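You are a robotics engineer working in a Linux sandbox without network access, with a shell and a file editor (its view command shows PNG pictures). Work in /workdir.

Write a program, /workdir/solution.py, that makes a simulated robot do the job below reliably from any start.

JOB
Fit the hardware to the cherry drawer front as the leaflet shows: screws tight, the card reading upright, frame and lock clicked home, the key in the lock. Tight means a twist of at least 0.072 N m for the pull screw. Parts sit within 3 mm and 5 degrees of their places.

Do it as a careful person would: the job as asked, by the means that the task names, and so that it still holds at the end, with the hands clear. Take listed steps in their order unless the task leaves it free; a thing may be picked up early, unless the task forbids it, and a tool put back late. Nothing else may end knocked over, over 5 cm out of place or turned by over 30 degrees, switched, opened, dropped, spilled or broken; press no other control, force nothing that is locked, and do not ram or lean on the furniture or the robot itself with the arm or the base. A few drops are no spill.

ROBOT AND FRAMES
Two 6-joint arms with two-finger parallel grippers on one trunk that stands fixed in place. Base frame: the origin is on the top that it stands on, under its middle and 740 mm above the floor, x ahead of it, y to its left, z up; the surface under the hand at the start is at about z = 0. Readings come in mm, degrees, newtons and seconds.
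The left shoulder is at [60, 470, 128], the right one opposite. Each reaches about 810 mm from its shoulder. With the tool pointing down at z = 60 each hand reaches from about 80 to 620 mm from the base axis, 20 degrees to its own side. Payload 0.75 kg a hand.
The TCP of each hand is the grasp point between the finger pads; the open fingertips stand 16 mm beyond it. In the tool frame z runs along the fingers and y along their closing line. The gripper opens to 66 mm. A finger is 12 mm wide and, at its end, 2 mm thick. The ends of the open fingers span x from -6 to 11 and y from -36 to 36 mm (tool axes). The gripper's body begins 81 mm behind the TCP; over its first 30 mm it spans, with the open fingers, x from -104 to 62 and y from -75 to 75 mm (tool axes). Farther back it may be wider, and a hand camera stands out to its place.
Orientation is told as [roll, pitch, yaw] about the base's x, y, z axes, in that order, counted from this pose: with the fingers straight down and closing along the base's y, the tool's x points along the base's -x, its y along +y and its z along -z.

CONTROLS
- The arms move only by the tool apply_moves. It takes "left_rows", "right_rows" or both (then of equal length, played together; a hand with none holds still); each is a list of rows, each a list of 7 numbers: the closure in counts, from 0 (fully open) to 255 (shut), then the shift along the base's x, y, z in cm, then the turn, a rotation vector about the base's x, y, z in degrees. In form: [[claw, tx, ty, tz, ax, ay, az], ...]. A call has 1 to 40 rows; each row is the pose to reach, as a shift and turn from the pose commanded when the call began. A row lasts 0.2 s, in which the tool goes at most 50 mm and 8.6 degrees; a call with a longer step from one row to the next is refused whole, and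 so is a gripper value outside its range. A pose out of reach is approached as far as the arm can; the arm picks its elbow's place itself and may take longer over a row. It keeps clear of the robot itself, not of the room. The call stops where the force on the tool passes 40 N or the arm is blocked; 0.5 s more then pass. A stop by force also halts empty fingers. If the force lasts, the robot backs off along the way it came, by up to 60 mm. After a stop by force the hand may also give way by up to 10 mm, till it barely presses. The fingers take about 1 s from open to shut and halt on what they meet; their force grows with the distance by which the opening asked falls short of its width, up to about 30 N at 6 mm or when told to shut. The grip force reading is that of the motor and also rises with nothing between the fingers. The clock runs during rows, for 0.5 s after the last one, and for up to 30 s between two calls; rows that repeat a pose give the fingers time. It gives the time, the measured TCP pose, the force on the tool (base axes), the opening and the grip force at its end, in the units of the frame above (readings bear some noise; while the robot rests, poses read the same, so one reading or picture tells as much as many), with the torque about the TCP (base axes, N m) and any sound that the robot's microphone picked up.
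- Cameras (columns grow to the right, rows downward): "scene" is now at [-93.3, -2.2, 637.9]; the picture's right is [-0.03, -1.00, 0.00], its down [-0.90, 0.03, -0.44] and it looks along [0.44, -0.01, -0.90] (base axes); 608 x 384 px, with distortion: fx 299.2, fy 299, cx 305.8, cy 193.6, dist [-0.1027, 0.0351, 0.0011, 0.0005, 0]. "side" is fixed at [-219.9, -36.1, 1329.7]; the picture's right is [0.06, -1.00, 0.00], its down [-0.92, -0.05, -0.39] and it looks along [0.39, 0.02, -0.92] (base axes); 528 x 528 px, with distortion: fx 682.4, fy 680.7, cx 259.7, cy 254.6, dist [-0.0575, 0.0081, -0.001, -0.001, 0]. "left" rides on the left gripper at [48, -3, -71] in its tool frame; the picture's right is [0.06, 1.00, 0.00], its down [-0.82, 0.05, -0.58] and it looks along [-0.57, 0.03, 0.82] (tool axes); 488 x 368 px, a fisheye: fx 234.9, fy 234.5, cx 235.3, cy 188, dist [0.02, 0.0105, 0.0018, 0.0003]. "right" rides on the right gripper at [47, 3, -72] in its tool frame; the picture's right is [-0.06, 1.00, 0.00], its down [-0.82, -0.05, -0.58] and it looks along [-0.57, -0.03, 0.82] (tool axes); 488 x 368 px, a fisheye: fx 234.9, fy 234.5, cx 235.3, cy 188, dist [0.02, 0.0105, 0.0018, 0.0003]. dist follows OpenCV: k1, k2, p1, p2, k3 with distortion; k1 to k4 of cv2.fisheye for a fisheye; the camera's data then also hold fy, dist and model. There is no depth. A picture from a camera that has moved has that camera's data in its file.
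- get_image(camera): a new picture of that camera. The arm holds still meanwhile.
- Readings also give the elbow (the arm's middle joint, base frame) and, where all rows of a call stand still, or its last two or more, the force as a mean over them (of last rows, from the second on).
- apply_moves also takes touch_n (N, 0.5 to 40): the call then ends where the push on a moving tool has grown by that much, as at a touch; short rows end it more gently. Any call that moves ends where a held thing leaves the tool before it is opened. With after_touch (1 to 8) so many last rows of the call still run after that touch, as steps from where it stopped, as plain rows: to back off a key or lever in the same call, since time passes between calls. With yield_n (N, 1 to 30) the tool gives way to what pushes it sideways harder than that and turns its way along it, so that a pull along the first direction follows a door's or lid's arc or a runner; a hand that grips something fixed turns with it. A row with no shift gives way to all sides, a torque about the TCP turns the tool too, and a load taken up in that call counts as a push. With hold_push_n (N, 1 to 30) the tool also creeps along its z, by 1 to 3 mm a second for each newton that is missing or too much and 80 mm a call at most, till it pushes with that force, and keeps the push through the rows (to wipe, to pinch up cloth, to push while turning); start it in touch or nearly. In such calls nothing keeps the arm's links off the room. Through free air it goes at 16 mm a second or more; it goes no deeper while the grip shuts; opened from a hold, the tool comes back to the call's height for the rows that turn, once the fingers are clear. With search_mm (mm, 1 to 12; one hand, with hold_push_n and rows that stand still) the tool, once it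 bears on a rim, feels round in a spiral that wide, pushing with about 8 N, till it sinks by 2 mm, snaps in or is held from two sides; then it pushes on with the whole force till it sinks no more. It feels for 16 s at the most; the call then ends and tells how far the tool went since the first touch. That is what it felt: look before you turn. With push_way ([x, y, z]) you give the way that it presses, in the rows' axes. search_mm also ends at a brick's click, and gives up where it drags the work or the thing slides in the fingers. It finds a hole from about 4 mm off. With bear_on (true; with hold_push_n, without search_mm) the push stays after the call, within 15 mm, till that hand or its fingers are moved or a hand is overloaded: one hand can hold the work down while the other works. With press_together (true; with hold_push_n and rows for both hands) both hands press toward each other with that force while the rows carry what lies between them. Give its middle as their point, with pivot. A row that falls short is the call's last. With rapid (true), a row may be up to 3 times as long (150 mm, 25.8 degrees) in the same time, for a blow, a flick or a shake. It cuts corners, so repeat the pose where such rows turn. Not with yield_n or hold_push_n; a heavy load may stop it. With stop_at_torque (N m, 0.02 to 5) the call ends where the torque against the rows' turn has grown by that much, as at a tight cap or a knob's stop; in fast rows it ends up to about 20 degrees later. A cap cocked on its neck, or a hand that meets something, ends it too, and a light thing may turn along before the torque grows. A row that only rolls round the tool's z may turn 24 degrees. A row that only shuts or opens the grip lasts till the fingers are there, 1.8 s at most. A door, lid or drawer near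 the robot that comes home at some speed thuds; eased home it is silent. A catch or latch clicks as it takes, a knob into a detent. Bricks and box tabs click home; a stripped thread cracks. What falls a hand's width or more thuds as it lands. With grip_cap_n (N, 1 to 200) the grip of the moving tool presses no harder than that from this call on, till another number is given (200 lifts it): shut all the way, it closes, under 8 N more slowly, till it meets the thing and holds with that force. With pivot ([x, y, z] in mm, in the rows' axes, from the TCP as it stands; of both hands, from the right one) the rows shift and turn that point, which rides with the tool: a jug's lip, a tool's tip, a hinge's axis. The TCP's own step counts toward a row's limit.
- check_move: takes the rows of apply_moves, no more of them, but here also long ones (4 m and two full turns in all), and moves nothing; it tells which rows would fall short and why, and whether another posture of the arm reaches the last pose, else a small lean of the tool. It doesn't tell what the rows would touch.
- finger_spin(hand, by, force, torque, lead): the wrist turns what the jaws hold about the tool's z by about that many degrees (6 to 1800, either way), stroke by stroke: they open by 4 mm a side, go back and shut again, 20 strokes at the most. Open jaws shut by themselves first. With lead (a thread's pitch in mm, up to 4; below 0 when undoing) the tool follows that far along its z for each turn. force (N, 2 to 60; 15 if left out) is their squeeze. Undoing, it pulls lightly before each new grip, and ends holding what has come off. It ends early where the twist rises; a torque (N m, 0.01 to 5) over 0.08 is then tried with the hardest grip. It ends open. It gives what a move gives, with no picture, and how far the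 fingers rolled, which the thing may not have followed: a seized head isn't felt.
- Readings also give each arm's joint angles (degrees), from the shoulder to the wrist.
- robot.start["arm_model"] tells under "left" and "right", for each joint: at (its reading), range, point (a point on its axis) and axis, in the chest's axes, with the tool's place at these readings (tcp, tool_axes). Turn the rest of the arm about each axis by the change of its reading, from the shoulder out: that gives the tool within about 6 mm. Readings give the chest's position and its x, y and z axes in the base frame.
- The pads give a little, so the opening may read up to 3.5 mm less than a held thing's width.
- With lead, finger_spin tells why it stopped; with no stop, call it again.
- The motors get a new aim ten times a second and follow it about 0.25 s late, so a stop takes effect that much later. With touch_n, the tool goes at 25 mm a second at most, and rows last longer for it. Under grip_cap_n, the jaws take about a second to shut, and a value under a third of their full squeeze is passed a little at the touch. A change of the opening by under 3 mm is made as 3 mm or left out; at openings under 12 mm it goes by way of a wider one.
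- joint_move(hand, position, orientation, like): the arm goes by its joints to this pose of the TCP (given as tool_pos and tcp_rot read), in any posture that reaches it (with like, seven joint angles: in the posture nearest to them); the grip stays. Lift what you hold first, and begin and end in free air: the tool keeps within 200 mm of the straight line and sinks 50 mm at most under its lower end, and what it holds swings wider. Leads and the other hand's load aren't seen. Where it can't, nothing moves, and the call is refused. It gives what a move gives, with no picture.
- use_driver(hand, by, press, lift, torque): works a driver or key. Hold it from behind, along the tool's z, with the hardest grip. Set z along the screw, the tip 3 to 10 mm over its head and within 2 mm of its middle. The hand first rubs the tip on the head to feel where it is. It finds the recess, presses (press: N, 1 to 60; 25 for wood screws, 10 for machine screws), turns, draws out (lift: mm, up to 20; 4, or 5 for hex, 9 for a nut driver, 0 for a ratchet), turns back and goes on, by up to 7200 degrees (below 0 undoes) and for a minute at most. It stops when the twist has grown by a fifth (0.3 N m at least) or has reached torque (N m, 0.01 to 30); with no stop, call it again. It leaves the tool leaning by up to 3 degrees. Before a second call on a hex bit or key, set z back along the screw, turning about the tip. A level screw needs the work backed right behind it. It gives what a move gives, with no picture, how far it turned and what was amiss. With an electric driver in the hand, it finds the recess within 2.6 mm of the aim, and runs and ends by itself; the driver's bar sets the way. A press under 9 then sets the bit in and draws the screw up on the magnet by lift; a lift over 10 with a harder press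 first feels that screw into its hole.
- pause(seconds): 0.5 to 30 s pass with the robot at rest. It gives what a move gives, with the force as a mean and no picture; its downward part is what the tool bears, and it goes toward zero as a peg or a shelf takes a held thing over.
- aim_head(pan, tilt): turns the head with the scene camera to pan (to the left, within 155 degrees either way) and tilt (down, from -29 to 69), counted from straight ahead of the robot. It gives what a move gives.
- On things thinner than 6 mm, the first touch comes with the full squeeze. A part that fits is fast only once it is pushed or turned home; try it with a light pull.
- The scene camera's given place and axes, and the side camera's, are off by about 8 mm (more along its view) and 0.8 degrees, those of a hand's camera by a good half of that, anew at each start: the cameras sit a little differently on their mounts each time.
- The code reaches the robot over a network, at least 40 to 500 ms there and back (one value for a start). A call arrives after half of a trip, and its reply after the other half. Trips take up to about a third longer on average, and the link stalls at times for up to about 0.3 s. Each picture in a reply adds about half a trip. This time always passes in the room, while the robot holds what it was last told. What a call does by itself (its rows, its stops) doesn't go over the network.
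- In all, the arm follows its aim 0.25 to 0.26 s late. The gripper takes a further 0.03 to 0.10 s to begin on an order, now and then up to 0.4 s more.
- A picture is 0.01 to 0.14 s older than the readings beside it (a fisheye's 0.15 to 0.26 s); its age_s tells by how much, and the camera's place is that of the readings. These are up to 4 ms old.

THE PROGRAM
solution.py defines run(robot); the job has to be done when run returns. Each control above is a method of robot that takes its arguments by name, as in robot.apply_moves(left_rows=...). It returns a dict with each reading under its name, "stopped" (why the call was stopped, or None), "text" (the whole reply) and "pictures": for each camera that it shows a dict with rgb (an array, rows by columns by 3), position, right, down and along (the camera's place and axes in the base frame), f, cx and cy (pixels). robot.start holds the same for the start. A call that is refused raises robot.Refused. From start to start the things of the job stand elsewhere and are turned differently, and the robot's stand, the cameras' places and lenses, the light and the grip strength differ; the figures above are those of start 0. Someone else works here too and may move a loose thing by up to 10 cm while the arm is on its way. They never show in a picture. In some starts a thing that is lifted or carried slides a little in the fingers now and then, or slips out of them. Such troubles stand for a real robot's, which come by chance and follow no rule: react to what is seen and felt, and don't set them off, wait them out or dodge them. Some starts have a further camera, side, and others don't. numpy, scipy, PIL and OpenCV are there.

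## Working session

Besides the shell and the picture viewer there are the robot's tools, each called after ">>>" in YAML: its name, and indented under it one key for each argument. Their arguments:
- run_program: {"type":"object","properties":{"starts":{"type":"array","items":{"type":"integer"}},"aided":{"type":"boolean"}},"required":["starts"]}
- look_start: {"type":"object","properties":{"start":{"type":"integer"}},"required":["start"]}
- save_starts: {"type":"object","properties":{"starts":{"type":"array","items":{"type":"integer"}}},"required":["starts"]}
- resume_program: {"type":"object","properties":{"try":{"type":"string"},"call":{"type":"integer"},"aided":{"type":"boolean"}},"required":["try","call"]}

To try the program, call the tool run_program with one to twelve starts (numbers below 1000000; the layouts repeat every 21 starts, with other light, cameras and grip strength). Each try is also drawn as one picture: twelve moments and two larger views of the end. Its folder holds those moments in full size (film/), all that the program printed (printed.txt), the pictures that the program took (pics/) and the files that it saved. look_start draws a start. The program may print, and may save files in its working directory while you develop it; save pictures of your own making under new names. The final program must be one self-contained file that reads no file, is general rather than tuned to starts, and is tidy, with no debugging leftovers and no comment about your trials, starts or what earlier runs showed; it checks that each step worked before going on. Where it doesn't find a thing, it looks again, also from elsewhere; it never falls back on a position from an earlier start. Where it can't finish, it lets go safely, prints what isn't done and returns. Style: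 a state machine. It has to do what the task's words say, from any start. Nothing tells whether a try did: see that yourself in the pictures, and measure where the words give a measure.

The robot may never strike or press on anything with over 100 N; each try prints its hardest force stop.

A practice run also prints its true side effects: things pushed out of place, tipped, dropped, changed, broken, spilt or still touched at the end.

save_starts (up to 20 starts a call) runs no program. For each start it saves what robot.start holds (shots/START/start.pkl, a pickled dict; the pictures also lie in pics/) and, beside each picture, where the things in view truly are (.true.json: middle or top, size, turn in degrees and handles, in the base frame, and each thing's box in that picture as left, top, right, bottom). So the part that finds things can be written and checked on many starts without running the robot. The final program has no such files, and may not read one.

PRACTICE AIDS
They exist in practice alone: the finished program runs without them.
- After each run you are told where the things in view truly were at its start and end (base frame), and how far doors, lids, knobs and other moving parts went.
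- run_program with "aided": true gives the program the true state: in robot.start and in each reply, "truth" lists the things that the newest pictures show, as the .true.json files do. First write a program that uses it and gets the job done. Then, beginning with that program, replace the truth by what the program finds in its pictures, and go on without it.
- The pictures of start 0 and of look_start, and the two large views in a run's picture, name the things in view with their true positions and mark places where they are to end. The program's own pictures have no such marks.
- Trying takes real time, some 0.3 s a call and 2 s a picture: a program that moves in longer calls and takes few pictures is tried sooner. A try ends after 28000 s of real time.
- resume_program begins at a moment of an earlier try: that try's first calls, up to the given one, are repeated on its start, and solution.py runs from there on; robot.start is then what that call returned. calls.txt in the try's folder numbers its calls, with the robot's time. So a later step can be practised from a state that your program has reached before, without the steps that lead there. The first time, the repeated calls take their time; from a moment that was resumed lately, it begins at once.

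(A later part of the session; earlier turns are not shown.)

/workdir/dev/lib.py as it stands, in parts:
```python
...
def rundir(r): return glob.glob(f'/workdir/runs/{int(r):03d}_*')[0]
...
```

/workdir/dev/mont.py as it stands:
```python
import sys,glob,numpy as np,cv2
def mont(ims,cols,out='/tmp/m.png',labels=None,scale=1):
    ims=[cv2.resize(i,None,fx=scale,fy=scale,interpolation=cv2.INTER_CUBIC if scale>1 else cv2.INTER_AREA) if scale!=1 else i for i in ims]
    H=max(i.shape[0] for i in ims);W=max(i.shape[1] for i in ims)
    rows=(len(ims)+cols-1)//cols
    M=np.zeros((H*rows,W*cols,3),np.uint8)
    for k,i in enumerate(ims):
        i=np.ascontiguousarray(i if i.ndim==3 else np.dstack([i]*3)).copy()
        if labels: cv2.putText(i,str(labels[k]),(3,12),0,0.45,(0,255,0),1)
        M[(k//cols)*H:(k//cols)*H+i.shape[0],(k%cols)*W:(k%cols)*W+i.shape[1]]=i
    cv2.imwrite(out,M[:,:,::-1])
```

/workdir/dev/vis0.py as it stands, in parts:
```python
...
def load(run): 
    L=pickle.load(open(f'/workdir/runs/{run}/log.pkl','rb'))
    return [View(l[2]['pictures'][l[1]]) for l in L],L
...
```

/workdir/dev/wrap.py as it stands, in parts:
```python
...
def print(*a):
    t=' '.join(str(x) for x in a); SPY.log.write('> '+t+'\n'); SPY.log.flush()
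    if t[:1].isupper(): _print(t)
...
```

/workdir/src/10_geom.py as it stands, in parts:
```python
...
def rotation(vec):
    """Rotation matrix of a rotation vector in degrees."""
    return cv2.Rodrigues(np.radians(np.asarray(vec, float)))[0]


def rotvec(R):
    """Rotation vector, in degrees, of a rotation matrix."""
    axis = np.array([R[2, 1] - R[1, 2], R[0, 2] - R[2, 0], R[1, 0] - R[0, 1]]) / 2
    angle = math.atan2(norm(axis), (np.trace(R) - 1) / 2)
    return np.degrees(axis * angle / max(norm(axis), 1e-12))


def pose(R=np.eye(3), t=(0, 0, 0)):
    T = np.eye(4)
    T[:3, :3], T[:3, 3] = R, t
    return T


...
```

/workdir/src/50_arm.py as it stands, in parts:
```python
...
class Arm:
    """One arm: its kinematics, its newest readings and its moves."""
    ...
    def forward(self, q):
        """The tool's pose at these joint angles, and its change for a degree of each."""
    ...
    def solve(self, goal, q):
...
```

>>> resume_program:
  try: "034_start0"
  call: 126

```text
start 0: the program ran to its end; ended at 324 s after 183 calls; force stops 0; side effects: hw drivers power is still touched; picture: runs/037_start0/film.png
truly, at the start (base frame, mm): cherry drawer front middle [232.0, -15.0, 10.0], turned -83.0 degrees; pull backplate middle [387.0, 289.0, 26.0], turned -88.0 degrees; drawer pull middle [503.0, 293.0, 31.0], turned -88.0 degrees; label card middle [183.0, -358.0, 31.0], turned -52.0 degrees; lock ring middle [328.0, 288.0, 26.0], turned -88.0 degrees; drawer key middle [331.0, 228.0, 25.0], turned -88.0 degrees; pull screw middle [234.0, -257.0, 32.0], turned -78.0 degrees; pull screw middle [273.0, -249.0, 32.0], turned -78.0 degrees; card frame middle [448.0, 291.0, 16.0], turned -88.0 degrees; drawer lock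 middle [326.0, 348.0, 16.0], turned -88.0 degrees; hardware board middle [413.0, 290.0, 14.0], turned -88.0 degrees; electric cross screwdriver middle [382.0, -285.0, 159.0], turned -99.0 degrees; way bar (green end pushed in: it drives in; red: o middle [377.0, -284.0, 108.0], slid to 5.0 (shut -5.0, open 5.0); electric cross screwdriver shaft middle [383.0, -285.0, 55.0], turned to -0.0 degrees (shut 0.0, open 360.0); screw block middle [253.0, -253.0, 15.0], turned -78.0 degrees; cross screwdriver middle [370.0, -367.0, 101.0], turned -99.0 degrees
truly, at the end (base frame, mm): cherry drawer front middle [253.0, 3.0, 10.0], turned -5.0 degrees; pull backplate middle [251.0, -31.0, 21.0], turned -5.0 degrees; drawer pull middle [250.0, -31.0, 37.0], turned -5.0 degrees; label card middle [183.0, -358.0, 31.0], turned -52.0 degrees; lock ring middle [328.0, 288.0, 26.0], turned -88.0 degrees; drawer key middle [330.0, 228.0, 25.0], turned -88.0 degrees; pull screw middle [234.0, -257.0, 32.0], turned -78.0 degrees; pull screw middle [273.0, -249.0, 32.0], turned -78.0 degrees; card frame middle [448.0, 291.0, 16.0], turned -88.0 degrees; drawer lock middle [326.0, 348.0, 16.0], turned -88.0 degrees; electric cross screwdriver middle [314.0, -52.0, 215.0], turned 87.0 degrees; way bar (green end pushed in: it drives in; red: o middle [318.0, -56.0, 165.0], slid to 5.0 (shut -5.0, open 5.0); electric cross screwdriver shaft middle [313.0, -59.0, 112.0], turned to 0.2 degrees (shut 0.0, open 360.0); screw block middle [253.0, -253.0, 15.0], turned -78.0 degrees; cross screwdriver middle [370.0, -367.0, 101.0], turned -99.0 degrees; tool block middle [376.0, -327.0, 35.0], turned -99.0 degrees
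truly, parts that move: way bar (green end pushed in: it drives in; red: o slides from -5 (shut) to 5 (open) mm: 5 at the start, 5 to 5 on the way, 5 at the end; electric cross screwdriver shaft turns from 0 (shut) to 360 (open) degrees: -0 at the start, -0 to 0.2 on the way, 0.2 at the end
```

```bash
cd /workdir; cat dev/plot.py; cat > dev/id.py <<'E'
from lib import *
rec,d=pickle.load(open(rundir(sys.argv[1])+'/ident.pkl','rb')); arm=Arm.__new__(Arm); arm.__dict__.update(d)
np.set_printoptions(precision=2,suppress=True,linewidth=200)
for seq in rec:
    C=seq[0][1].copy(); a=seq[0][2].copy(); q0=a.copy(); print('q',q0)
    A=[];Q=[]
    for dd,T,q,F in seq:
        C=pose(rotation(dd[3:])@C[:3,:3],C[:3,3]+dd[:3]); 
        for _ in range(3):
            Tn,J=arm.forward(a); a=a+np.linalg.solve(J,np.r_[C[:3,3]-Tn[:3,3],rotvec(C[:3,:3]@Tn[:3,:3].T)]); 
            Tn,J=arm.forward(q); q=q+np.linalg.solve(J,np.r_[T[:3,3]-Tn[:3,3],rotvec(T[:3,:3]@Tn[:3,:3].T)])
        A.append(a-q0);Q.append(q-q0)
    A=np.array(A);Q=np.array(Q)
    for j in range(6):
        dq=np.diff(Q[:,j]); e=(A-Q)[1:,j]
        print(j,'+',e[dq>.04],'\n  -',e[dq<-.04],'\n  still',e[abs(dq)<=.04].min().round(2),e[abs(dq)<=.04].max().round(2))
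E
python3 dev/id.py 37
```

```text
import numpy as np, cv2
COL=[(220,30,30),(30,150,30),(30,30,220),(200,140,0),(160,0,160),(0,160,160),(0,0,0),(120,120,120)]
def plot(series,title='',W=330,H=260,line=True):
    im=np.full((H,W,3),255,np.uint8)
    xs=np.concatenate([np.asarray(s[0],float) for s in series]); ys=np.concatenate([np.asarray(s[1],float) for s in series])
    x0,x1,y0,y1=xs.min(),xs.max(),ys.min(),ys.max()
    f=lambda x,y:(int(40+(x-x0)/(x1-x0+1e-9)*(W-50)),int(H-20-(y-y0)/(y1-y0+1e-9)*(H-40)))
    if y0<0<y1: cv2.line(im,f(x0,0),f(x1,0),(200,200,200))
    if x0<0<x1: cv2.line(im,f(0,y0),f(0,y1),(200,200,200))
    for k,(x,y) in enumerate(series):
        P=[f(a,b) for a,b in zip(x,y)]
        for i,p in enumerate(P):
            cv2.circle(im,p,1,COL[k%8],-1)
            if i and line: cv2.line(im,P[i-1],p,COL[k%8],1,cv2.LINE_AA)
    for t,p in ((title,(45,12)),('%.2f'%y1,(0,24)),('%.2f'%y0,(0,H-20)),('%.2f'%x0,(30,H-5)),('%.2f'%x1,(W-45,H-5))): cv2.putText(im,t,p,0,0.4,(0,0,0),1)
    return im
q [ 47.58  -8.7   95.1   -0.78  94.76 127.42]
0 + [0.2  0.26 0.22 0.31 0.32 0.31 0.33 0.08 0.47] 
  - [ 0.02  0.01  0.09  0.1   0.07  0.39  0.1   0.07 -0.1   0.04 -0.2   0.03 -0.    0.06] 
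  still -0.04 0.38
1 + [0.27 0.23] 
  - [ 0.11  0.02  0.25 -0.45 -0.11] 
  still -0.37 0.69
2 + [ 0.03  0.11  0.21 -0.07 -0.01 -0.01  0.13  0.07  0.15 -0.09 -0.12 -0.25  0.13  0.33 -0.03  0.07 -0.09  0.05] 
  - [-0.89 -0.78 -0.9   0.17 -0.76 -0.64 -0.91 -0.51 -0.77 -0.85 -0.61 -0.54] 
  still -0.73 -0.1
3 + [0.24 0.03 0.31 0.15 0.14] 
  - [-0.05 -0.2   0.   -0.03 -0.23] 
  still -0.0 0.04
4 + [ 0.2   0.23  0.27  0.26  0.1  -0.01  0.26 -0.01  0.24 -0.04 -0.22  0.16] 
  - [-0.3  -0.19 -0.24 -0.17 -0.18 -0.21 -0.21 -0.31 -0.33 -0.49 -0.11 -0.25 -0.1  -0.45] 
  still -0.22 0.11
5 + [0.27 0.33 0.29 0.4  0.36 0.38 0.45 0.29 0.26] 
  - [0.02 0.   0.09 0.06 0.46 0.07 0.02 0.19 0.15 0.17 0.46] 
  still -0.32 0.42
q [  60.     32.1    41.2    -2.65  108.26 -118.11]
0 + [0.09 0.04 0.04 0.   0.03 0.06 0.06 0.08] 
  - [-0.22 -0.19 -0.12 -0.15 -0.2  -0.23 -0.14 -0.27 -0.16 -0.1  -0.13 -0.15 -0.23] 
  still -0.24 0.09
1 + [ 0.98  0.05  1.19  0.4  -0.23  0.28  1.41  1.08  0.99  1.4   1.11] 
  - [ 0.11 -0.04 -0.33  0.58  0.59 -0.19 -0.49 -0.21 -0.37 -0.35 -0.22 -0.36  0.23  0.3 ] 
  still -0.72 1.07
2 + [ 0.31 -0.73 -0.65  0.08  0.07  0.31 -0.43 -0.29 -0.26 -0.51 -0.26 -0.48 -0.16 -0.33 -0.71 -0.61 -0.59 -0.88 -0.69 -0.57 -0.05  0.35 -0.68] 
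  - [-1.5  -1.34 -0.93 -1.3  -1.45 -0.51 -1.33 -1.44 -0.45 -1.23 -0.7  -0.81 -1.12 -0.73] 
  still -1.45 0.14
3 + [0.54 0.11 0.23 0.06 0.09 0.06 0.12] 
  - [0.02 0.04] 
  still 0.01 0.31
4 + [ 0.75  0.57  0.43  0.67  0.72  0.69 -0.03  0.47  0.56  0.65 -0.02  0.51  0.13  0.14  0.61  0.39] 
  - [-0.08  0.48  0.4   0.06 -0.02 -0.12  0.1   0.14  0.22 -0.16  0.06  0.02  0.16  0.18  0.18  0.44  0.3   0.35  0.06 -0.33  0.37] 
  still 0.07 0.68
5 + [0.13 0.16 0.16 0.13 0.16 0.06] 
  - [ 0.17 -0.11 -0.14 -0.22 -0.13 -0.15 -0.31 -0.13 -0.19  0.11] 
  still -0.25 0.43
```

```bash
cd /workdir; ls; wc -l src/*.py dev/*.py
```

```text
build.py
dev
pics
runs
shots
solution.py
src
start0
   62 src/10_geom.py
   61 src/20_camera.py
  115 src/25_edges.py
   74 src/30_survey.py
   44 src/40_models.py
   71 src/45_parts.py
  192 src/50_arm.py
   49 src/60_turn.py
  233 src/70_job.py
   32 dev/base0.py
   27 dev/fr.py
   25 dev/fr2.py
    7 dev/fr3.py
    7 dev/fr4.py
   18 dev/g1.py
   49 dev/g2.py
   12 dev/g3.py
   38 dev/g4.py
   16 dev/id.py
   16 dev/kin.py
   35 dev/lay.py
   17 dev/lg.py
   41 dev/lib.py
   11 dev/mont.py
   16 dev/plot.py
    9 dev/show.py
  135 dev/vis0.py
   55 dev/wrap.py
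 1467 total
```

```bash
cd /workdir; cat src/00*.py src/10_geom.py src/20_camera.py src/25_edges.py 2>/dev/null
```

```text
import math

import cv2
import numpy as np
from numpy.linalg import inv, norm
from scipy.optimize import least_squares

DOWN = np.diag([-1., 1., -1.])      # tool axes with the fingers straight down


# ---------------------------------------------------------------- geometry

def rotation(vec):
    """Rotation matrix of a rotation vector in degrees."""
    return cv2.Rodrigues(np.radians(np.asarray(vec, float)))[0]


def rotvec(R):
    """Rotation vector, in degrees, of a rotation matrix."""
    axis = np.array([R[2, 1] - R[1, 2], R[0, 2] - R[2, 0], R[1, 0] - R[0, 1]]) / 2
    angle = math.atan2(norm(axis), (np.trace(R) - 1) / 2)
    return np.degrees(axis * angle / max(norm(axis), 1e-12))


def pose(R=np.eye(3), t=(0, 0, 0)):
    T = np.eye(4)
    T[:3, :3], T[:3, 3] = R, t
    return T


def shift(x=0., y=0., z=0.):
    return pose(t=(x, y, z))


def planar(x, y, yaw=0., z=0.):
    return pose(rotation((0, 0, yaw)), (x, y, z))


def hand_down(x, y, z, yaw):
    return pose(rotation((0, 0, yaw)) @ DOWN, (x, y, z))


def apply(T, points):
    return np.asarray(points, float) @ T[:3, :3].T + T[:3, 3]


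def nudged(T, x):
    """T moved in its own axes by a shift x[:3] and a rotation vector x[3:]."""
    return T @ pose(rotation(x[3:6]), x[:3])


def heading(T):
    """Yaw of a thing lying flat, or of a hand pointing down."""
    return math.degrees(math.atan2(-T[0, 1], T[1, 1]))


def wrap(angle, period=360.):
    return (angle + period / 2) % period - period / 2


def blend(A, B, f):
    return pose(rotation(f * rotvec(B[:3, :3] @ A[:3, :3].T)) @ A[:3, :3], A[:3, 3] + f * (B[:3, 3] - A[:3, 3]))


# ---------------------------------------------------------------- pictures and edge fitting

class View:
    """One picture with its lens and its pose T in the base frame."""

    def __init__(self, picture, mount=np.eye(4)):
        self.image = np.asarray(picture['rgb'], np.float32)
        u, _, vt = np.linalg.svd(np.array([picture['right'], picture['down'], picture['along']]).T)
        self.T = pose(u @ vt, picture['position']) @ mount
        self.focal = np.array([picture['f'], picture.get('fy', picture['f'])])
        self.centre = np.array([picture['cx'], picture['cy']])
        self.dist = np.array(picture.get('dist', np.zeros(5)))
        self.fisheye = picture.get('model') == 'fisheye'
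        self.hidden = np.zeros(self.image.shape[:2], np.uint8)
        if self.fisheye:
            self.hidden[:] = 1
            cv2.circle(self.hidden, tuple(int(c) for c in self.centre), int(1.12 * self.focal[0]), 0, -1)
        self.hidden[:3] = self.hidden[-3:] = self.hidden[:, :3] = self.hidden[:, -3:] = 1

    def pixels(self, T, points):
        """Pixels of points that are given in the frame T."""
        P, k = apply(inv(self.T) @ T, points), self.dist
        if self.fisheye:
            r = np.hypot(P[..., 0], P[..., 1]) + 1e-9
            angle = np.minimum(np.arctan2(r, P[..., 2]), 1.7)
            a2 = angle * angle
            gain = angle * (1 + a2 * (k[0] + a2 * (k[1] + a2 * (k[2] + a2 * k[3])))) / r
            return P[..., :2] * gain[..., None] * self.focal + self.centre
        x, y = np.moveaxis(P[..., :2] / np.maximum(P[..., 2:], 1), -1, 0)
        r2 = x * x + y * y
        gain = 1 + r2 * (k[0] + r2 * (k[1] + r2 * k[4]))
        bent = [x * gain + 2 * k[2] * x * y + k[3] * (r2 + 2 * x * x),
                y * gain + 2 * k[3] * x * y + k[2] * (r2 + 2 * y * y)]
        return np.stack(bent, -1) * self.focal + self.centre

    def sample(self, uv, image=None, mode=cv2.INTER_CUBIC):
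        """Values of the picture, or of an image of its size, at a table of pixels."""
        uv = np.clip(uv, -9, 9999).astype(np.float32)
        return cv2.remap(self.image if image is None else image, uv[..., 0], uv[..., 1], mode)

    def sees(self, uv):
        height, width = self.hidden.shape
        index = np.clip(np.round(uv), 0, (width - 1, height - 1)).astype(int)
        return self.hidden[index[..., 1], index[..., 0]] == 0

    def hide(self, T, corners, margin=3):
        """Leave out of all fits what a convex body with these corners covers."""
        corners = np.asarray(corners, float)
        f = np.linspace(0, 1, 9)[:, None, None, None]
        uv = self.pixels(T, (corners[:, None] * f + corners[None] * (1 - f)).reshape(-1, 3))
        hull = cv2.convexHull(np.round(uv).astype(np.int32))
        cv2.fillPoly(self.hidden, [hull], 1)
        cv2.polylines(self.hidden, [hull], True, 1, 2 * margin)

    def top_view(self, T, xs, ys, z):
        """The picture laid onto a level grid of the frame T (rows: xs), and where it is seen."""
        X, Y = np.meshgrid(xs, ys, indexing='ij')
        uv = self.pixels(T, np.stack([X, Y, np.full(X.shape, float(z))], -1))
        return self.sample(uv, mode=cv2.INTER_LINEAR), self.sees(uv)


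# An edge model is a table of points on outlines that run anticlockwise as seen from above:
# point (3), tangent (3), colour weights of inside less outside (3, all 0 for any step), and the side
# from which the edge is clean (INSIDE: the camera stands over its inner side).
ANY, DARK, BRIGHT, WARM = (0, 0, 0), (-.33, -.33, -.33), (.33, .33, .33), (.5, 0, -.5)
BOTH, INSIDE, OUTSIDE = 0, 1, -1


def edges(points, tangents, colour, side):
    return np.c_[points, tangents, np.tile([*colour, side], (len(points), 1))]


def line(a, b, count, colour, side=BOTH):
    a, b = np.array(a, float), np.array(b, float)
    f = (np.arange(count)[:, None] + .5) / count
    return edges(a + (b - a) * (.03 + .94 * f), np.tile((b - a) / norm(b - a), (count, 1)), colour, side)


def rectangle(x, y, z, w, h, counts, colour, side=BOTH):
    corners = [(x + a * w / 2, y + b * h / 2, z) for a, b in ((-1, -1), (1, -1), (1, 1), (-1, 1))]
    return np.vstack([line(corners[i], corners[(i + 1) % 4], counts[i % 2], colour, side) for i in range(4)])


def circle(x, y, z, r, count, colour, side=BOTH, span=(0, 360)):
    a = np.radians(span[0] + (span[1] - span[0]) * (np.arange(count) + .5) / count)
    return edges(np.c_[x + r * np.cos(a), y + r * np.sin(a), np.full(count, z)],
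                 np.c_[-np.sin(a), np.cos(a), np.zeros(count)], colour, side)


def moved(T, model):
    return np.c_[apply(T, model[:, :3]), model[:, 3:6] @ T[:3, :3].T, model[:, 6:]]


def box(xs, ys, zs):
    return np.array([(x, y, z) for x in xs for y in ys for z in zs], float)


def project(view, T, model):
    """The part of a model that is clean from this view, its pixels and their outward normals."""
    toward = (inv(T) @ view.T)[:2, 3] - model[:, :2]
    inward = toward[:, 1] * model[:, 3] - toward[:, 0] * model[:, 4]
    model = model[inward * model[:, 9] >= 0]
    uv = view.pixels(T, model[:, :3])
    along = view.pixels(T, model[:, :3] + .1 * model[:, 3:6]) - uv
    along /= norm(along, axis=1)[:, None] + 1e-9
    return model, uv, np.c_[-along[:, 1], along[:, 0]]


def contrast(steps, model):
    """Strength of colour steps (..., point, 3) as each point's weights count it."""
    weights = model[:, 6:9]
    return np.where(weights.any(1), (steps * weights).sum(-1), norm(steps, axis=-1) / 1.7)


def find_edges(view, T, model, reach):
    """Look across each model edge for the picture's edge: points, pixels found, normals, found or not."""
    model, uv, normals = project(view, T, model)
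    seen = view.sees(uv)
    model, uv, normals = model[seen], uv[seen], normals[seen]
    if not len(model):
        return model[:, :3], uv, normals, np.zeros(0, bool)
    offsets = np.arange(-reach - 1.5, reach + 1.51, .5)
    across = uv + normals * offsets[:, None, None]
    profile = sum(view.sample(across + k * normals[:, ::-1] * (1, -1)) for k in (-1, 0, 1)) / 3
    strength = contrast(profile[:-2] - profile[2:], model)
    middle = strength[1:-1]
    peaks = np.where((middle >= strength[:-2]) & (middle > strength[2:]), middle, 0)
    peaks = peaks * np.exp(-.5 * (offsets[2:-2, None] / reach) ** 2)
    i, k = peaks.argmax(0), np.arange(len(model))
    a, b, c = strength[i, k], strength[i + 1, k], strength[i + 2, k]
    found = uv + normals * (offsets[i + 2] + .25 * (a - c) / np.minimum(a - 2 * b + c, -1e-6))[:, None]
    return model[:, :3], found, normals, (peaks.max(0) > 4) & view.sees(found)


def fit(pairs, T, spread, reaches=(5, 3, 2, 1.5)):
    """Fit the pose T to (view, model) pairs; spread is how far it may be off in x, y, z and their turns.
    Returns the pose and the share of the model's visible points that lie on the picture's edges."""
    x, prior = np.zeros(6), np.diag(1 / np.square(np.array(spread, float)))
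    for reach in reaches:
        found = [(view, *find_edges(view, nudged(T, x), model, reach)) for view, model in pairs]
        good = np.concatenate([f[4] for f in found])
        if good.sum() < 6:
            return T, 0.

        def misses(x):
            return np.concatenate([((v.pixels(nudged(T, x), P) - uv) * n).sum(1) for v, P, uv, n, _ in found])[good]

        for _ in range(4):
            miss = misses(x)
            J = np.stack([(misses(x + step) - miss) / .02 for step in np.eye(6) * .02], 1)
            weights = 1 / (1 + (miss / max(reach / 4, .4)) ** 2) / max(reach / 3, .6) ** 2
            x = x - np.linalg.solve(J.T * weights @ J + prior, J.T * weights @ miss + prior @ x)
    return nudged(T, x), float((abs(misses(x)) < .9).sum() / len(good))


def spaced(limit, step):
    count = int(round(limit / step))
    return np.arange(-count, count + 1) * float(step)


def search(pairs, T, xs, ys, zs=(0,), yaws=(0,), blur=2.5):
    """Try all these shifts and turns of T, and return the one whose edges match best."""
    shifts, best = box(xs, ys, zs), (-np.inf, T)
    smooth = [cv2.GaussianBlur(view.image, (0, 0), blur) for view, _ in pairs]
    for yaw in yaws:
        turned, score = T @ planar(0, 0, yaw), 0
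        for (view, model), image in zip(pairs, smooth):
            model, _, normals = project(view, turned, model)
            uv = view.pixels(turned, model[:, :3] + shifts[:, None])
            inner, outer = (view.sample(uv + s * blur * normals, image, cv2.INTER_LINEAR) for s in (-1, 1))
            score = score + (np.tanh(contrast(inner - outer, model) / 25) * view.sees(uv)).sum(1)
        if score.max() > best[0]:
            best = (score.max(), turned @ shift(*shifts[score.argmax()]))
    return best[1]
```

```bash
cd /workdir; cat src/50_arm.py src/70_job.py
```

```text
# ---------------------------------------------------------------- arms

JOINTS = [0, 1, 3, 4, 5, 6]                     # the readings' third joint is fixed
PLAY = np.array([.07, .9, .3, .16, .18, .12])   # degrees by which each joint's friction lets it trail its aim
PLAY_OUT = np.array([0, .002, .0005, 0, 0, 0])  # and how that grows for each mm of reach beyond 400


class Trouble(Exception):
    """A step did not work."""


class Arm:
    """One arm: its kinematics, its newest readings and its moves."""

    def __init__(self, robot, side):
        model, chest = robot.start['arm_model'][side], np.array(robot.start['chest position'])
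        self.robot, self.side, self.claw, self.sounds = robot, side, 0, ''
        self.zero = np.array(model['at'])[JOINTS]
        self.points = np.array(model['point'])[JOINTS] + chest
        self.axes = np.array(model['axis'])[JOINTS]
        self.axes /= norm(self.axes, axis=1)[:, None]
        u, _, vt = np.linalg.svd(np.array(model['tool_axes']).T)
        self.tool = pose(u @ vt, model['tcp'] + chest)
        self.shoulder = self.points[0, :2]
        self.point = np.zeros(3)    # the point that is steered, in tool axes
        self.mount = np.eye(4)      # from the hand camera's given pose to its true one
        self.read(robot.start)
        self.eye = inv(self.T) @ View(robot.start['pictures'][side]).T      # the camera in tool axes

    def read(self, reply):
        roll, pitch, yaw = reply[self.side + '_tcp_rot']
        R = rotation((0, 0, yaw)) @ rotation((0, pitch, 0)) @ rotation((roll, 0, 0)) @ DOWN
        self.T = pose(R, reply[self.side + '_tool_pos'])
        self.q = self.solve(self.T, np.array(reply[self.side + '_joint angles'])[JOINTS])
        self.width = reply[self.side + '_grip_width']
        self.reply = reply

    def forward(self, q):
        """The tool's pose at these joint angles, and its change for a degree of each."""
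        T, axes, points = np.eye(4), [], []
        for axis, point, angle in zip(self.axes, self.points, q - self.zero):
            axes.append(T[:3, :3] @ axis)
            points.append(apply(T, point))
            R = rotation(axis * angle)
            T = T @ pose(R, point - R @ point)
        T = T @ self.tool
        return T, np.vstack([np.radians(np.cross(axes, T[:3, 3] - points)).T, np.transpose(axes)])

    def solve(self, goal, q):
        for _ in range(15):
            T, J = self.forward(q)
            error = np.r_[goal[:3, 3] - T[:3, 3], rotvec(goal[:3, :3] @ T[:3, :3].T)]
            if norm(error) < .01:
                break
            step = np.linalg.solve(J.T @ J + 1e-4 * np.eye(6), J.T @ error)
            q = q + step / max(1, abs(step).max() / 20)
        return q

    def reach(self, T):
        return norm(T[:2, 3] - self.shoulder)

    def spare(self, T):
        """How much farther out the hand could point down at this height."""
        return math.sqrt(max(606 ** 2 - (T[2, 3] + 72) ** 2, 0)) - self.reach(T)

    def spin(self, T):
        """The last joint's angle for a hand that points down at T."""
        x, y = T[:2, 3] - self.shoulder
        return wrap(heading(T) - math.degrees(math.atan2(y, x)))

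    def stretch(self, A, B, step):
        """Poses from A to B, slow at both ends, turning the way that the last joint can."""
        turn = wrap(heading(B) - heading(A))
        turn += 360 * round((self.spin(B) - self.spin(A) - turn) / 360)
        level = pose(rotation((0, 0, -turn)) @ B[:3, :3], B[:3, 3])
        count = int(1.5 * max(norm(B[:3, 3] - A[:3, 3]) / step, abs(turn) / 7.5,
                              norm(rotvec(level[:3, :3] @ A[:3, :3].T)) / 5)) + 2
        poses = []
        for f in np.arange(1, count + 1) / count:
            f = f * f * (3 - 2 * f)
            T = blend(A, level, f)
            poses.append(pose(rotation((0, 0, turn * f)) @ T[:3, :3], T[:3, 3]))
        return poses

    def slack(self, T):
        return PLAY + PLAY_OUT * (self.reach(T) - 400)

    def aims(self, poses):
        """What to command so that the tool follows these poses: each joint is led by its friction's
        share, and eased back at the end so that it stays put."""
        q, lead, aims = self.q, np.zeros(6), []
        for T in poses:
            ahead = self.solve(T, q)
            q, lead = ahead, np.clip(lead + 8 * (ahead - q), -self.slack(T), self.slack(T))
            aims.append(self.forward(q + lead)[0])
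        return aims + [aims[-1], poses[-1]]

    def go(self, *goals, step=36):
        poses = [self.T]
        for goal in goals:
            poses += self.stretch(poses[-1], goal, step)
        self.send(self.aims(poses[1:]))

    def send(self, aims):
        if play({self: aims}):
            raise Trouble(f'the {self.side} arm was stopped: {self.reply["stopped"]}')

    def nudge(self, move):
        """Move the working point by a few mm with waist, elbow and wrist alone. The rows hold no turn, since
        turns come in coarse steps; the shoulder's play takes up the difference."""
        J, used = self.forward(self.q)[1], [0, 2, 4]
        lever = self.T[:3, :3] @ self.point
        change = np.linalg.solve((J[:3] + np.radians(np.cross(J[3:].T, lever)).T)[:, used], move)
        lead = np.clip(8 * change, -self.slack(self.T)[used], self.slack(self.T)[used])
        way = inv(inv(J)[used, :3])
        count = int(norm(move) / 3) + 1
        steps = [lead + change * (i + 1) / count for i in range(count)]
        self.send([shift(*way @ step) @ self.T for step in steps + [steps[-1], change]])

    def miss(self, goal):
        """How far the working point has to go for the hand to stand at this pose."""
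        return apply(goal, self.point) - apply(self.T, self.point)

    def settle(self, goal, within=.7, height=1., tries=5, lean=.9):
        """Correct the hand's pose till its readings are near the goal."""
        for _ in range(tries):
            error = self.miss(goal)
            if norm(error) > 8 or norm(rotvec(goal[:3, :3] @ self.T[:3, :3].T)) > lean:
                self.go(goal, step=12)
            elif norm(error[:2]) > within or abs(error[2]) > height:
                self.nudge(error)
            else:
                break

    def aim_claw(self, width):
        """Set the opening for the moves to come."""
        self.claw = int(np.clip(round((66 - width) / .259), 0, 255))

    def grip(self, width, **options):
        self.aim_claw(width)
        play({self: [self.T] * 2}, **options)

    def look(self, hide=True):
        """A picture from the hand's camera, with the fingers left out."""
        view = View(self.robot.get_image(camera=self.side)['pictures'][self.side], self.mount)
        self.T = view.T @ inv(self.eye)
        self.q = self.solve(self.T, self.q)
        for body in finger_bodies(self.width) if hide else ():
            view.hide(self.T, body, 4)
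        return view

    def calibrate(self):
        """Find how the camera really sits on the hand, from the fingers at two openings."""
        pairs = []
        for width in (66, 42):
            self.grip(width)
            view = self.look(hide=False)
            view.T = self.eye
            pairs.append((view, finger_edges(self.width)))
        T = search(pairs, np.eye(4), spaced(20, 2), spaced(16, 2), spaced(24, 3), blur=3)
        T, match = fit(pairs, T, (10, 10, 10, .4, .4, .4), (8, 5, 3, 2, 1.5))
        if match < .6:
            raise Trouble(f'the {self.side} camera does not show the fingers clearly')
        self.mount = self.mount @ inv(self.eye) @ inv(T) @ self.eye
        self.eye = inv(T) @ self.eye

    def vantage(self, point, yaw, height):
        """A hand pose, this high over a point, from which the camera sees it clear of the fingers."""
        T = hand_down(*point[:2], point[2] + height, yaw) @ shift((height + 71) * .3 - 48)
        T[:2, 3] -= (T[:2, 3] - self.shoulder) / self.reach(T) * max(0, 30 - self.spare(T))
        return T


def play(aims, **options):
    """Send lists of poses, counted from each arm's present pose, as rows. Returns why it was stopped."""
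    last = {arm: arm.T for arm in aims}
    length = max(len(poses) for poses in aims.values())
    for start in range(0, length, 40):
        rows = {}
        for arm, poses in aims.items():
            part = (poses + [poses[-1]] * length)[start:min(start + 40, length)]
            A, last[arm] = last[arm], part[-1]
            rows[arm.side + '_rows'] = [[arm.claw, *((T[:3, 3] - A[:3, 3]) / 10).tolist(),
                                         *rotvec(T[:3, :3] @ A[:3, :3].T).tolist()] for T in part]
        reply = arm.robot.apply_moves(**rows, **options)
        for arm in aims:
            arm.read(reply)
        if reply['stopped']:
            return reply['stopped']
    return None


# ---------------------------------------------------------------- the job

ROUGH = (20, 20, 12, 3, 3, 4)       # how far off a thing's pose may be at a hand's first look
NEAR = (4, 4, 3, .6, .6, 1)         # and after the hand has come closer


class Job:
    """The state machine. Each state is a method that returns the name of the next one."""

    def __init__(self, robot):
        self.robot = robot
        self.left, self.right = Arm(robot, 'left'), Arm(robot, 'right')
        self.places = {}        # newest pose of each thing on the table
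        self.fitted = []        # parts that are on the front
        self.name = 'plate'     # the part that is being fitted
        self.held = None        # its pose in tool axes while it is in the hand

    # ---- looking

    def park(self, *arms):
        """Raise these hands and swing them aside, out of the head camera's view."""
        for arm in arms:
            side = np.sign(arm.shoulder[1])
            home = hand_down(240, 470 * side, 285, 0)
            if norm(arm.T[:3, 3] - home[:3, 3]) > 30:
                up = hand_down(*arm.T[:2, 3], max(arm.T[2, 3], 110), heading(arm.T))
                high = hand_down(min(up[0, 3], 250), side * max(side * up[1, 3], 130), 270, heading(arm.T))
                arm.go(up, high, home, step=48)

    def survey(self, *names):
        """Find these things with the head camera."""
        self.park(self.right, self.left)
        missing = list(names)
        for pan, tilt in ((0, 60), (-25, 55), (25, 55)):
            self.robot.aim_head(pan=pan, tilt=tilt)
            view = View(self.robot.get_image(camera='scene')['pictures']['scene'])
            maps = colour_maps(view, mat_tint(view))
            for name in list(missing):
                _, T = spot(view, maps, LOOKS[name])
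                x, y = T[:2, 3]
                score, T = spot(view, maps, LOOKS[name], (x - 220, x + 220, y - 220, y + 220), 2.5,
                                heading(T) + spaced(4, 1))
                if score > .4:
                    self.places[name] = T
                    missing.remove(name)
            if not missing:
                return
        raise Trouble('could not find: ' + ', '.join(missing))

    def locate(self, arm, name, model, wide=False, view=None):
        """Measure a thing's pose with a hand's camera, starting from where it was last seen."""
        pairs, T = [(view or arm.look(), model)], self.places[name]
        if wide:
            T = search([(pairs[0][0], model[::2])], T, spaced(45, 3), spaced(45, 3), yaws=spaced(6, 2))
            T, match = fit(pairs, T, ROUGH, (10, 7, 5, 3, 2, 1.5))
        else:
            T = search([(pairs[0][0], model[::2])], T, spaced(9, 1.5), spaced(9, 1.5), blur=2)
            T, match = fit(pairs, T, NEAR)
        if match < .5:
            raise Trouble(f'the {name} is not where it was')
        self.places[name] = T
        return T

    # ---- states

    def prepare(self):
        self.park(self.right, self.left)
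        for arm in (self.left, self.right):
            arm.calibrate()
        return 'turn_front'

    def turn_front(self):
        """Swing the front round on the mat till both arms reach the places that they serve."""
        self.survey(*LOOKS)
        surveyed, fronts = dict(self.places), {}
        for arm, yaw in ((self.left, 0), (self.right, 180)):
            x, y = PUSH_POINTS[arm.side]
            self.places['front'] = surveyed['front']
            arm.claw = 0
            arm.go(hand_down(240, np.sign(y) * 230, 240, yaw),
                   arm.vantage(apply(surveyed['front'], (x * .8, y * .3, TOP)), yaw, 140), step=48)
            fronts[arm] = self.locate(arm, 'front', front_edges(), wide=True)
            arm.claw = 255
            beside = hand_down(*apply(fronts[arm], (x, y + np.sign(y) * 16, 7 + TIP)), yaw)
            arm.go(shift(z=45) @ beside)
            arm.settle(shift(z=45) @ beside, 2, 2)
            arm.go(beside, step=20)
        middle = np.mean([T[:3, 3] for T in fronts.values()], 0)
        correction = shift(*(middle - surveyed['front'][:3, 3])[:2])
        self.places = {name: correction @ T for name, T in surveyed.items()}
        states = plan_turn(self.places, self.left, self.right)
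        aims = {}
        for arm, front in fronts.items():
            x, y = PUSH_POINTS[arm.side]
            path = [hand_down(*p + (front[:3, 3] - middle)[:2], arm.T[2, 3], heading(arm.T))
                    for p in on_front(states, (x, y - np.sign(y) * 4))]
            aims[arm] = arm.aims([blend(A, B, f) for A, B in zip([arm.T] + path, path) for f in (.5, 1)])
        if play(aims):
            raise Trouble('the front did not slide')
        self.places['front'] = planar(*states[-1])
        backs = {arm: 12 * np.sign(PUSH_POINTS[arm.side][1]) * self.places['front'][:3, 1] for arm in fronts}
        play({arm: arm.aims([shift(*back[:2], z) @ arm.T for z in (0, 5, 20, 45, 70, 85)]) for arm, back in backs.items()})
        self.park(self.right)
        return 'take'

    def take(self):
        """Pick the next part off the hardware board."""
        arm, part, model = self.left, PARTS[self.name], board_edges(self.fitted)
        arm.claw = 0
        board = self.places['board']
        arm.go(arm.vantage(apply(board, (0, 0, 16)), heading(board), 170), step=48)
        board = self.locate(arm, 'board', model, wide=True)
        arm.aim_claw(part.width + 18)
        arm.go(shift(z=45) @ board @ part.rest @ part.grasp)
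        board = self.locate(arm, 'board', model)
        arm.settle(shift(z=12) @ board @ part.rest @ part.grasp, 1.5, 3)
        view = arm.look()
        board = self.locate(arm, 'board', model, view=view)
        T, match = fit([(view, part.edges)], board @ part.rest, (2, 2, .2, .1, .1, 1))
        arm.settle(T @ part.grasp, 1, .6, 6)
        print('grasp', (inv(T) @ arm.T)[:3, 3], rotvec((inv(T) @ arm.T)[:3, :3] @ DOWN))
        self.grasped = inv(arm.T) @ T
        self.feel(arm, arm.look())
        arm.grip(0)
        self.grasped = inv(arm.T) @ T
        self.feel(arm, arm.look())
        arm.go(shift(z=50) @ arm.T)
        self.feel(arm, arm.look())
        return 'carry'

    def feel(self, arm, view):
        """Measure how the part sits in the hand, and leave it out of the picture for further fits."""
        part = PARTS[self.name]
        T, match = fit([(view, part.edges)], arm.T @ self.grasped, (1, 1.5, .15, .7, .7, 2))
        view.hide(T, part.body)
        self.held = inv(arm.T) @ T
        print('held', self.held[:3, 3], rotvec(self.held[:3, :3] @ DOWN), round(match, 2))

    def over_home(self, height):
        """The hand's pose that has the held part this high over its place."""
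        return self.places['front'] @ shift(z=height) @ PARTS[self.name].home @ inv(self.held)

    def sight(self, arm, wide=False):
        """Look at the held part and the front. Returns the part's shift and turn from its place."""
        view = arm.look()
        self.feel(arm, view)
        front = self.locate(arm, 'front', front_edges(self.fitted), wide, view)
        off = inv(front @ PARTS[self.name].home) @ arm.T @ self.held
        print('   off', off[:3, 3], rotvec(off[:3, :3]))
        return np.r_[off[:3, 3], rotvec(off[:3, :3])]

    def inspect(self, arm, name):
        """Look at a part that lies on the front. Returns its shift and turn from its place."""
        part, view = PARTS[name], arm.look()
        clear = view.hidden.copy()
        view.hide(self.places['front'] @ part.home, part.body, 6)
        home = self.locate(arm, 'front', front_edges(self.fitted), view=view) @ part.home
        view.hidden = clear
        T = search([(view, part.edges)], home, spaced(8, 1), spaced(8, 1), blur=1.5)
        T, match = fit([(view, part.edges)], T, (2, 2, 2, 1, 1, 2))
        off = inv(home) @ T
        print('   lies', off[:3, 3], rotvec(off[:3, :3]))
        return np.r_[off[:3, 3], rotvec(off[:3, :3])]

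    def carry(self):
        arm = self.left
        arm.go(self.over_home(90))
        self.sight(arm, wide=True)
        arm.go(self.over_home(30))
        self.sight(arm)
        return 'seat'

    def align(self, arm, height, within=.35):
        """Bring the held part this high over its place, looking after every correction."""
        for _ in range(8):
            arm.settle(self.over_home(height), .7 * within, .8, 2)
            off = self.sight(arm)
            if abs(off[:2]).max() < within and abs(off[2] - height) < 1.2 and abs(off[5]) < PARTS[self.name].turn:
                return
            if abs(off[5]) > PARTS[self.name].turn:
                arm.go(self.over_home(height + 4), step=12)
                self.sight(arm)

    def seat(self):
        arm, part = self.left, PARTS[self.name]
        arm.go(self.over_home(part.entry + 10), step=12)
        self.sight(arm)
        for attempt in range(4):
            self.align(arm, part.entry + 2.2)
            arm.nudge(arm.miss(self.over_home(part.entry - 2.5)))
            off = self.sight(arm)
            if off[2] < part.entry - 1.2 or part.entry < 2:
                break
            arm.nudge((0, 0, off[2] - part.entry + 2.5 + 2))
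            self.sight(arm)
        else:
            raise Trouble('did not go in')
        for height in np.r_[np.arange(part.entry - 6, 0, -4), 0] if part.entry > 2 else ():
            arm.nudge(arm.miss(self.over_home(height)))
            if self.sight(arm)[2] > height + 2:
                break
        arm.grip(part.width + 8)
        arm.go(shift(z=25) @ arm.T)
        self.inspect(arm, self.name)
        self.fitted.append(self.name)
        return 'press' if self.name in ('lock', 'frame') else 'next'

    def press(self):
        arm, part = self.left, PARTS[self.name]
        arm.aim_claw({'lock': 9, 'frame': 38}[self.name])
        off = self.inspect(arm, self.name)
        top = lambda z: self.places['front'] @ part.home @ pose(DOWN, (0, 0, part.body[:, 2].max() + TIP + z))
        arm.settle(top(off[2] + 5))
        self.inspect(arm, self.name)
        arm.settle(top(off[2] + 2), .4)
        for i in range(6):
            play({arm: [shift(z=-k) @ arm.T for k in (1, 2, 3, 4, 4, 4)]})
        play({arm: [shift(z=k) @ arm.T for k in (5, 10, 20, 30, 40, 45)]})
        self.inspect(arm, self.name)
        return 'next'

    def run(self, state='prepare'):
        while state != 'done':
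            state = self.step(state)

    def step(self, state):
        return getattr(self, state)()


def run(robot):
    Job(robot).run()
```

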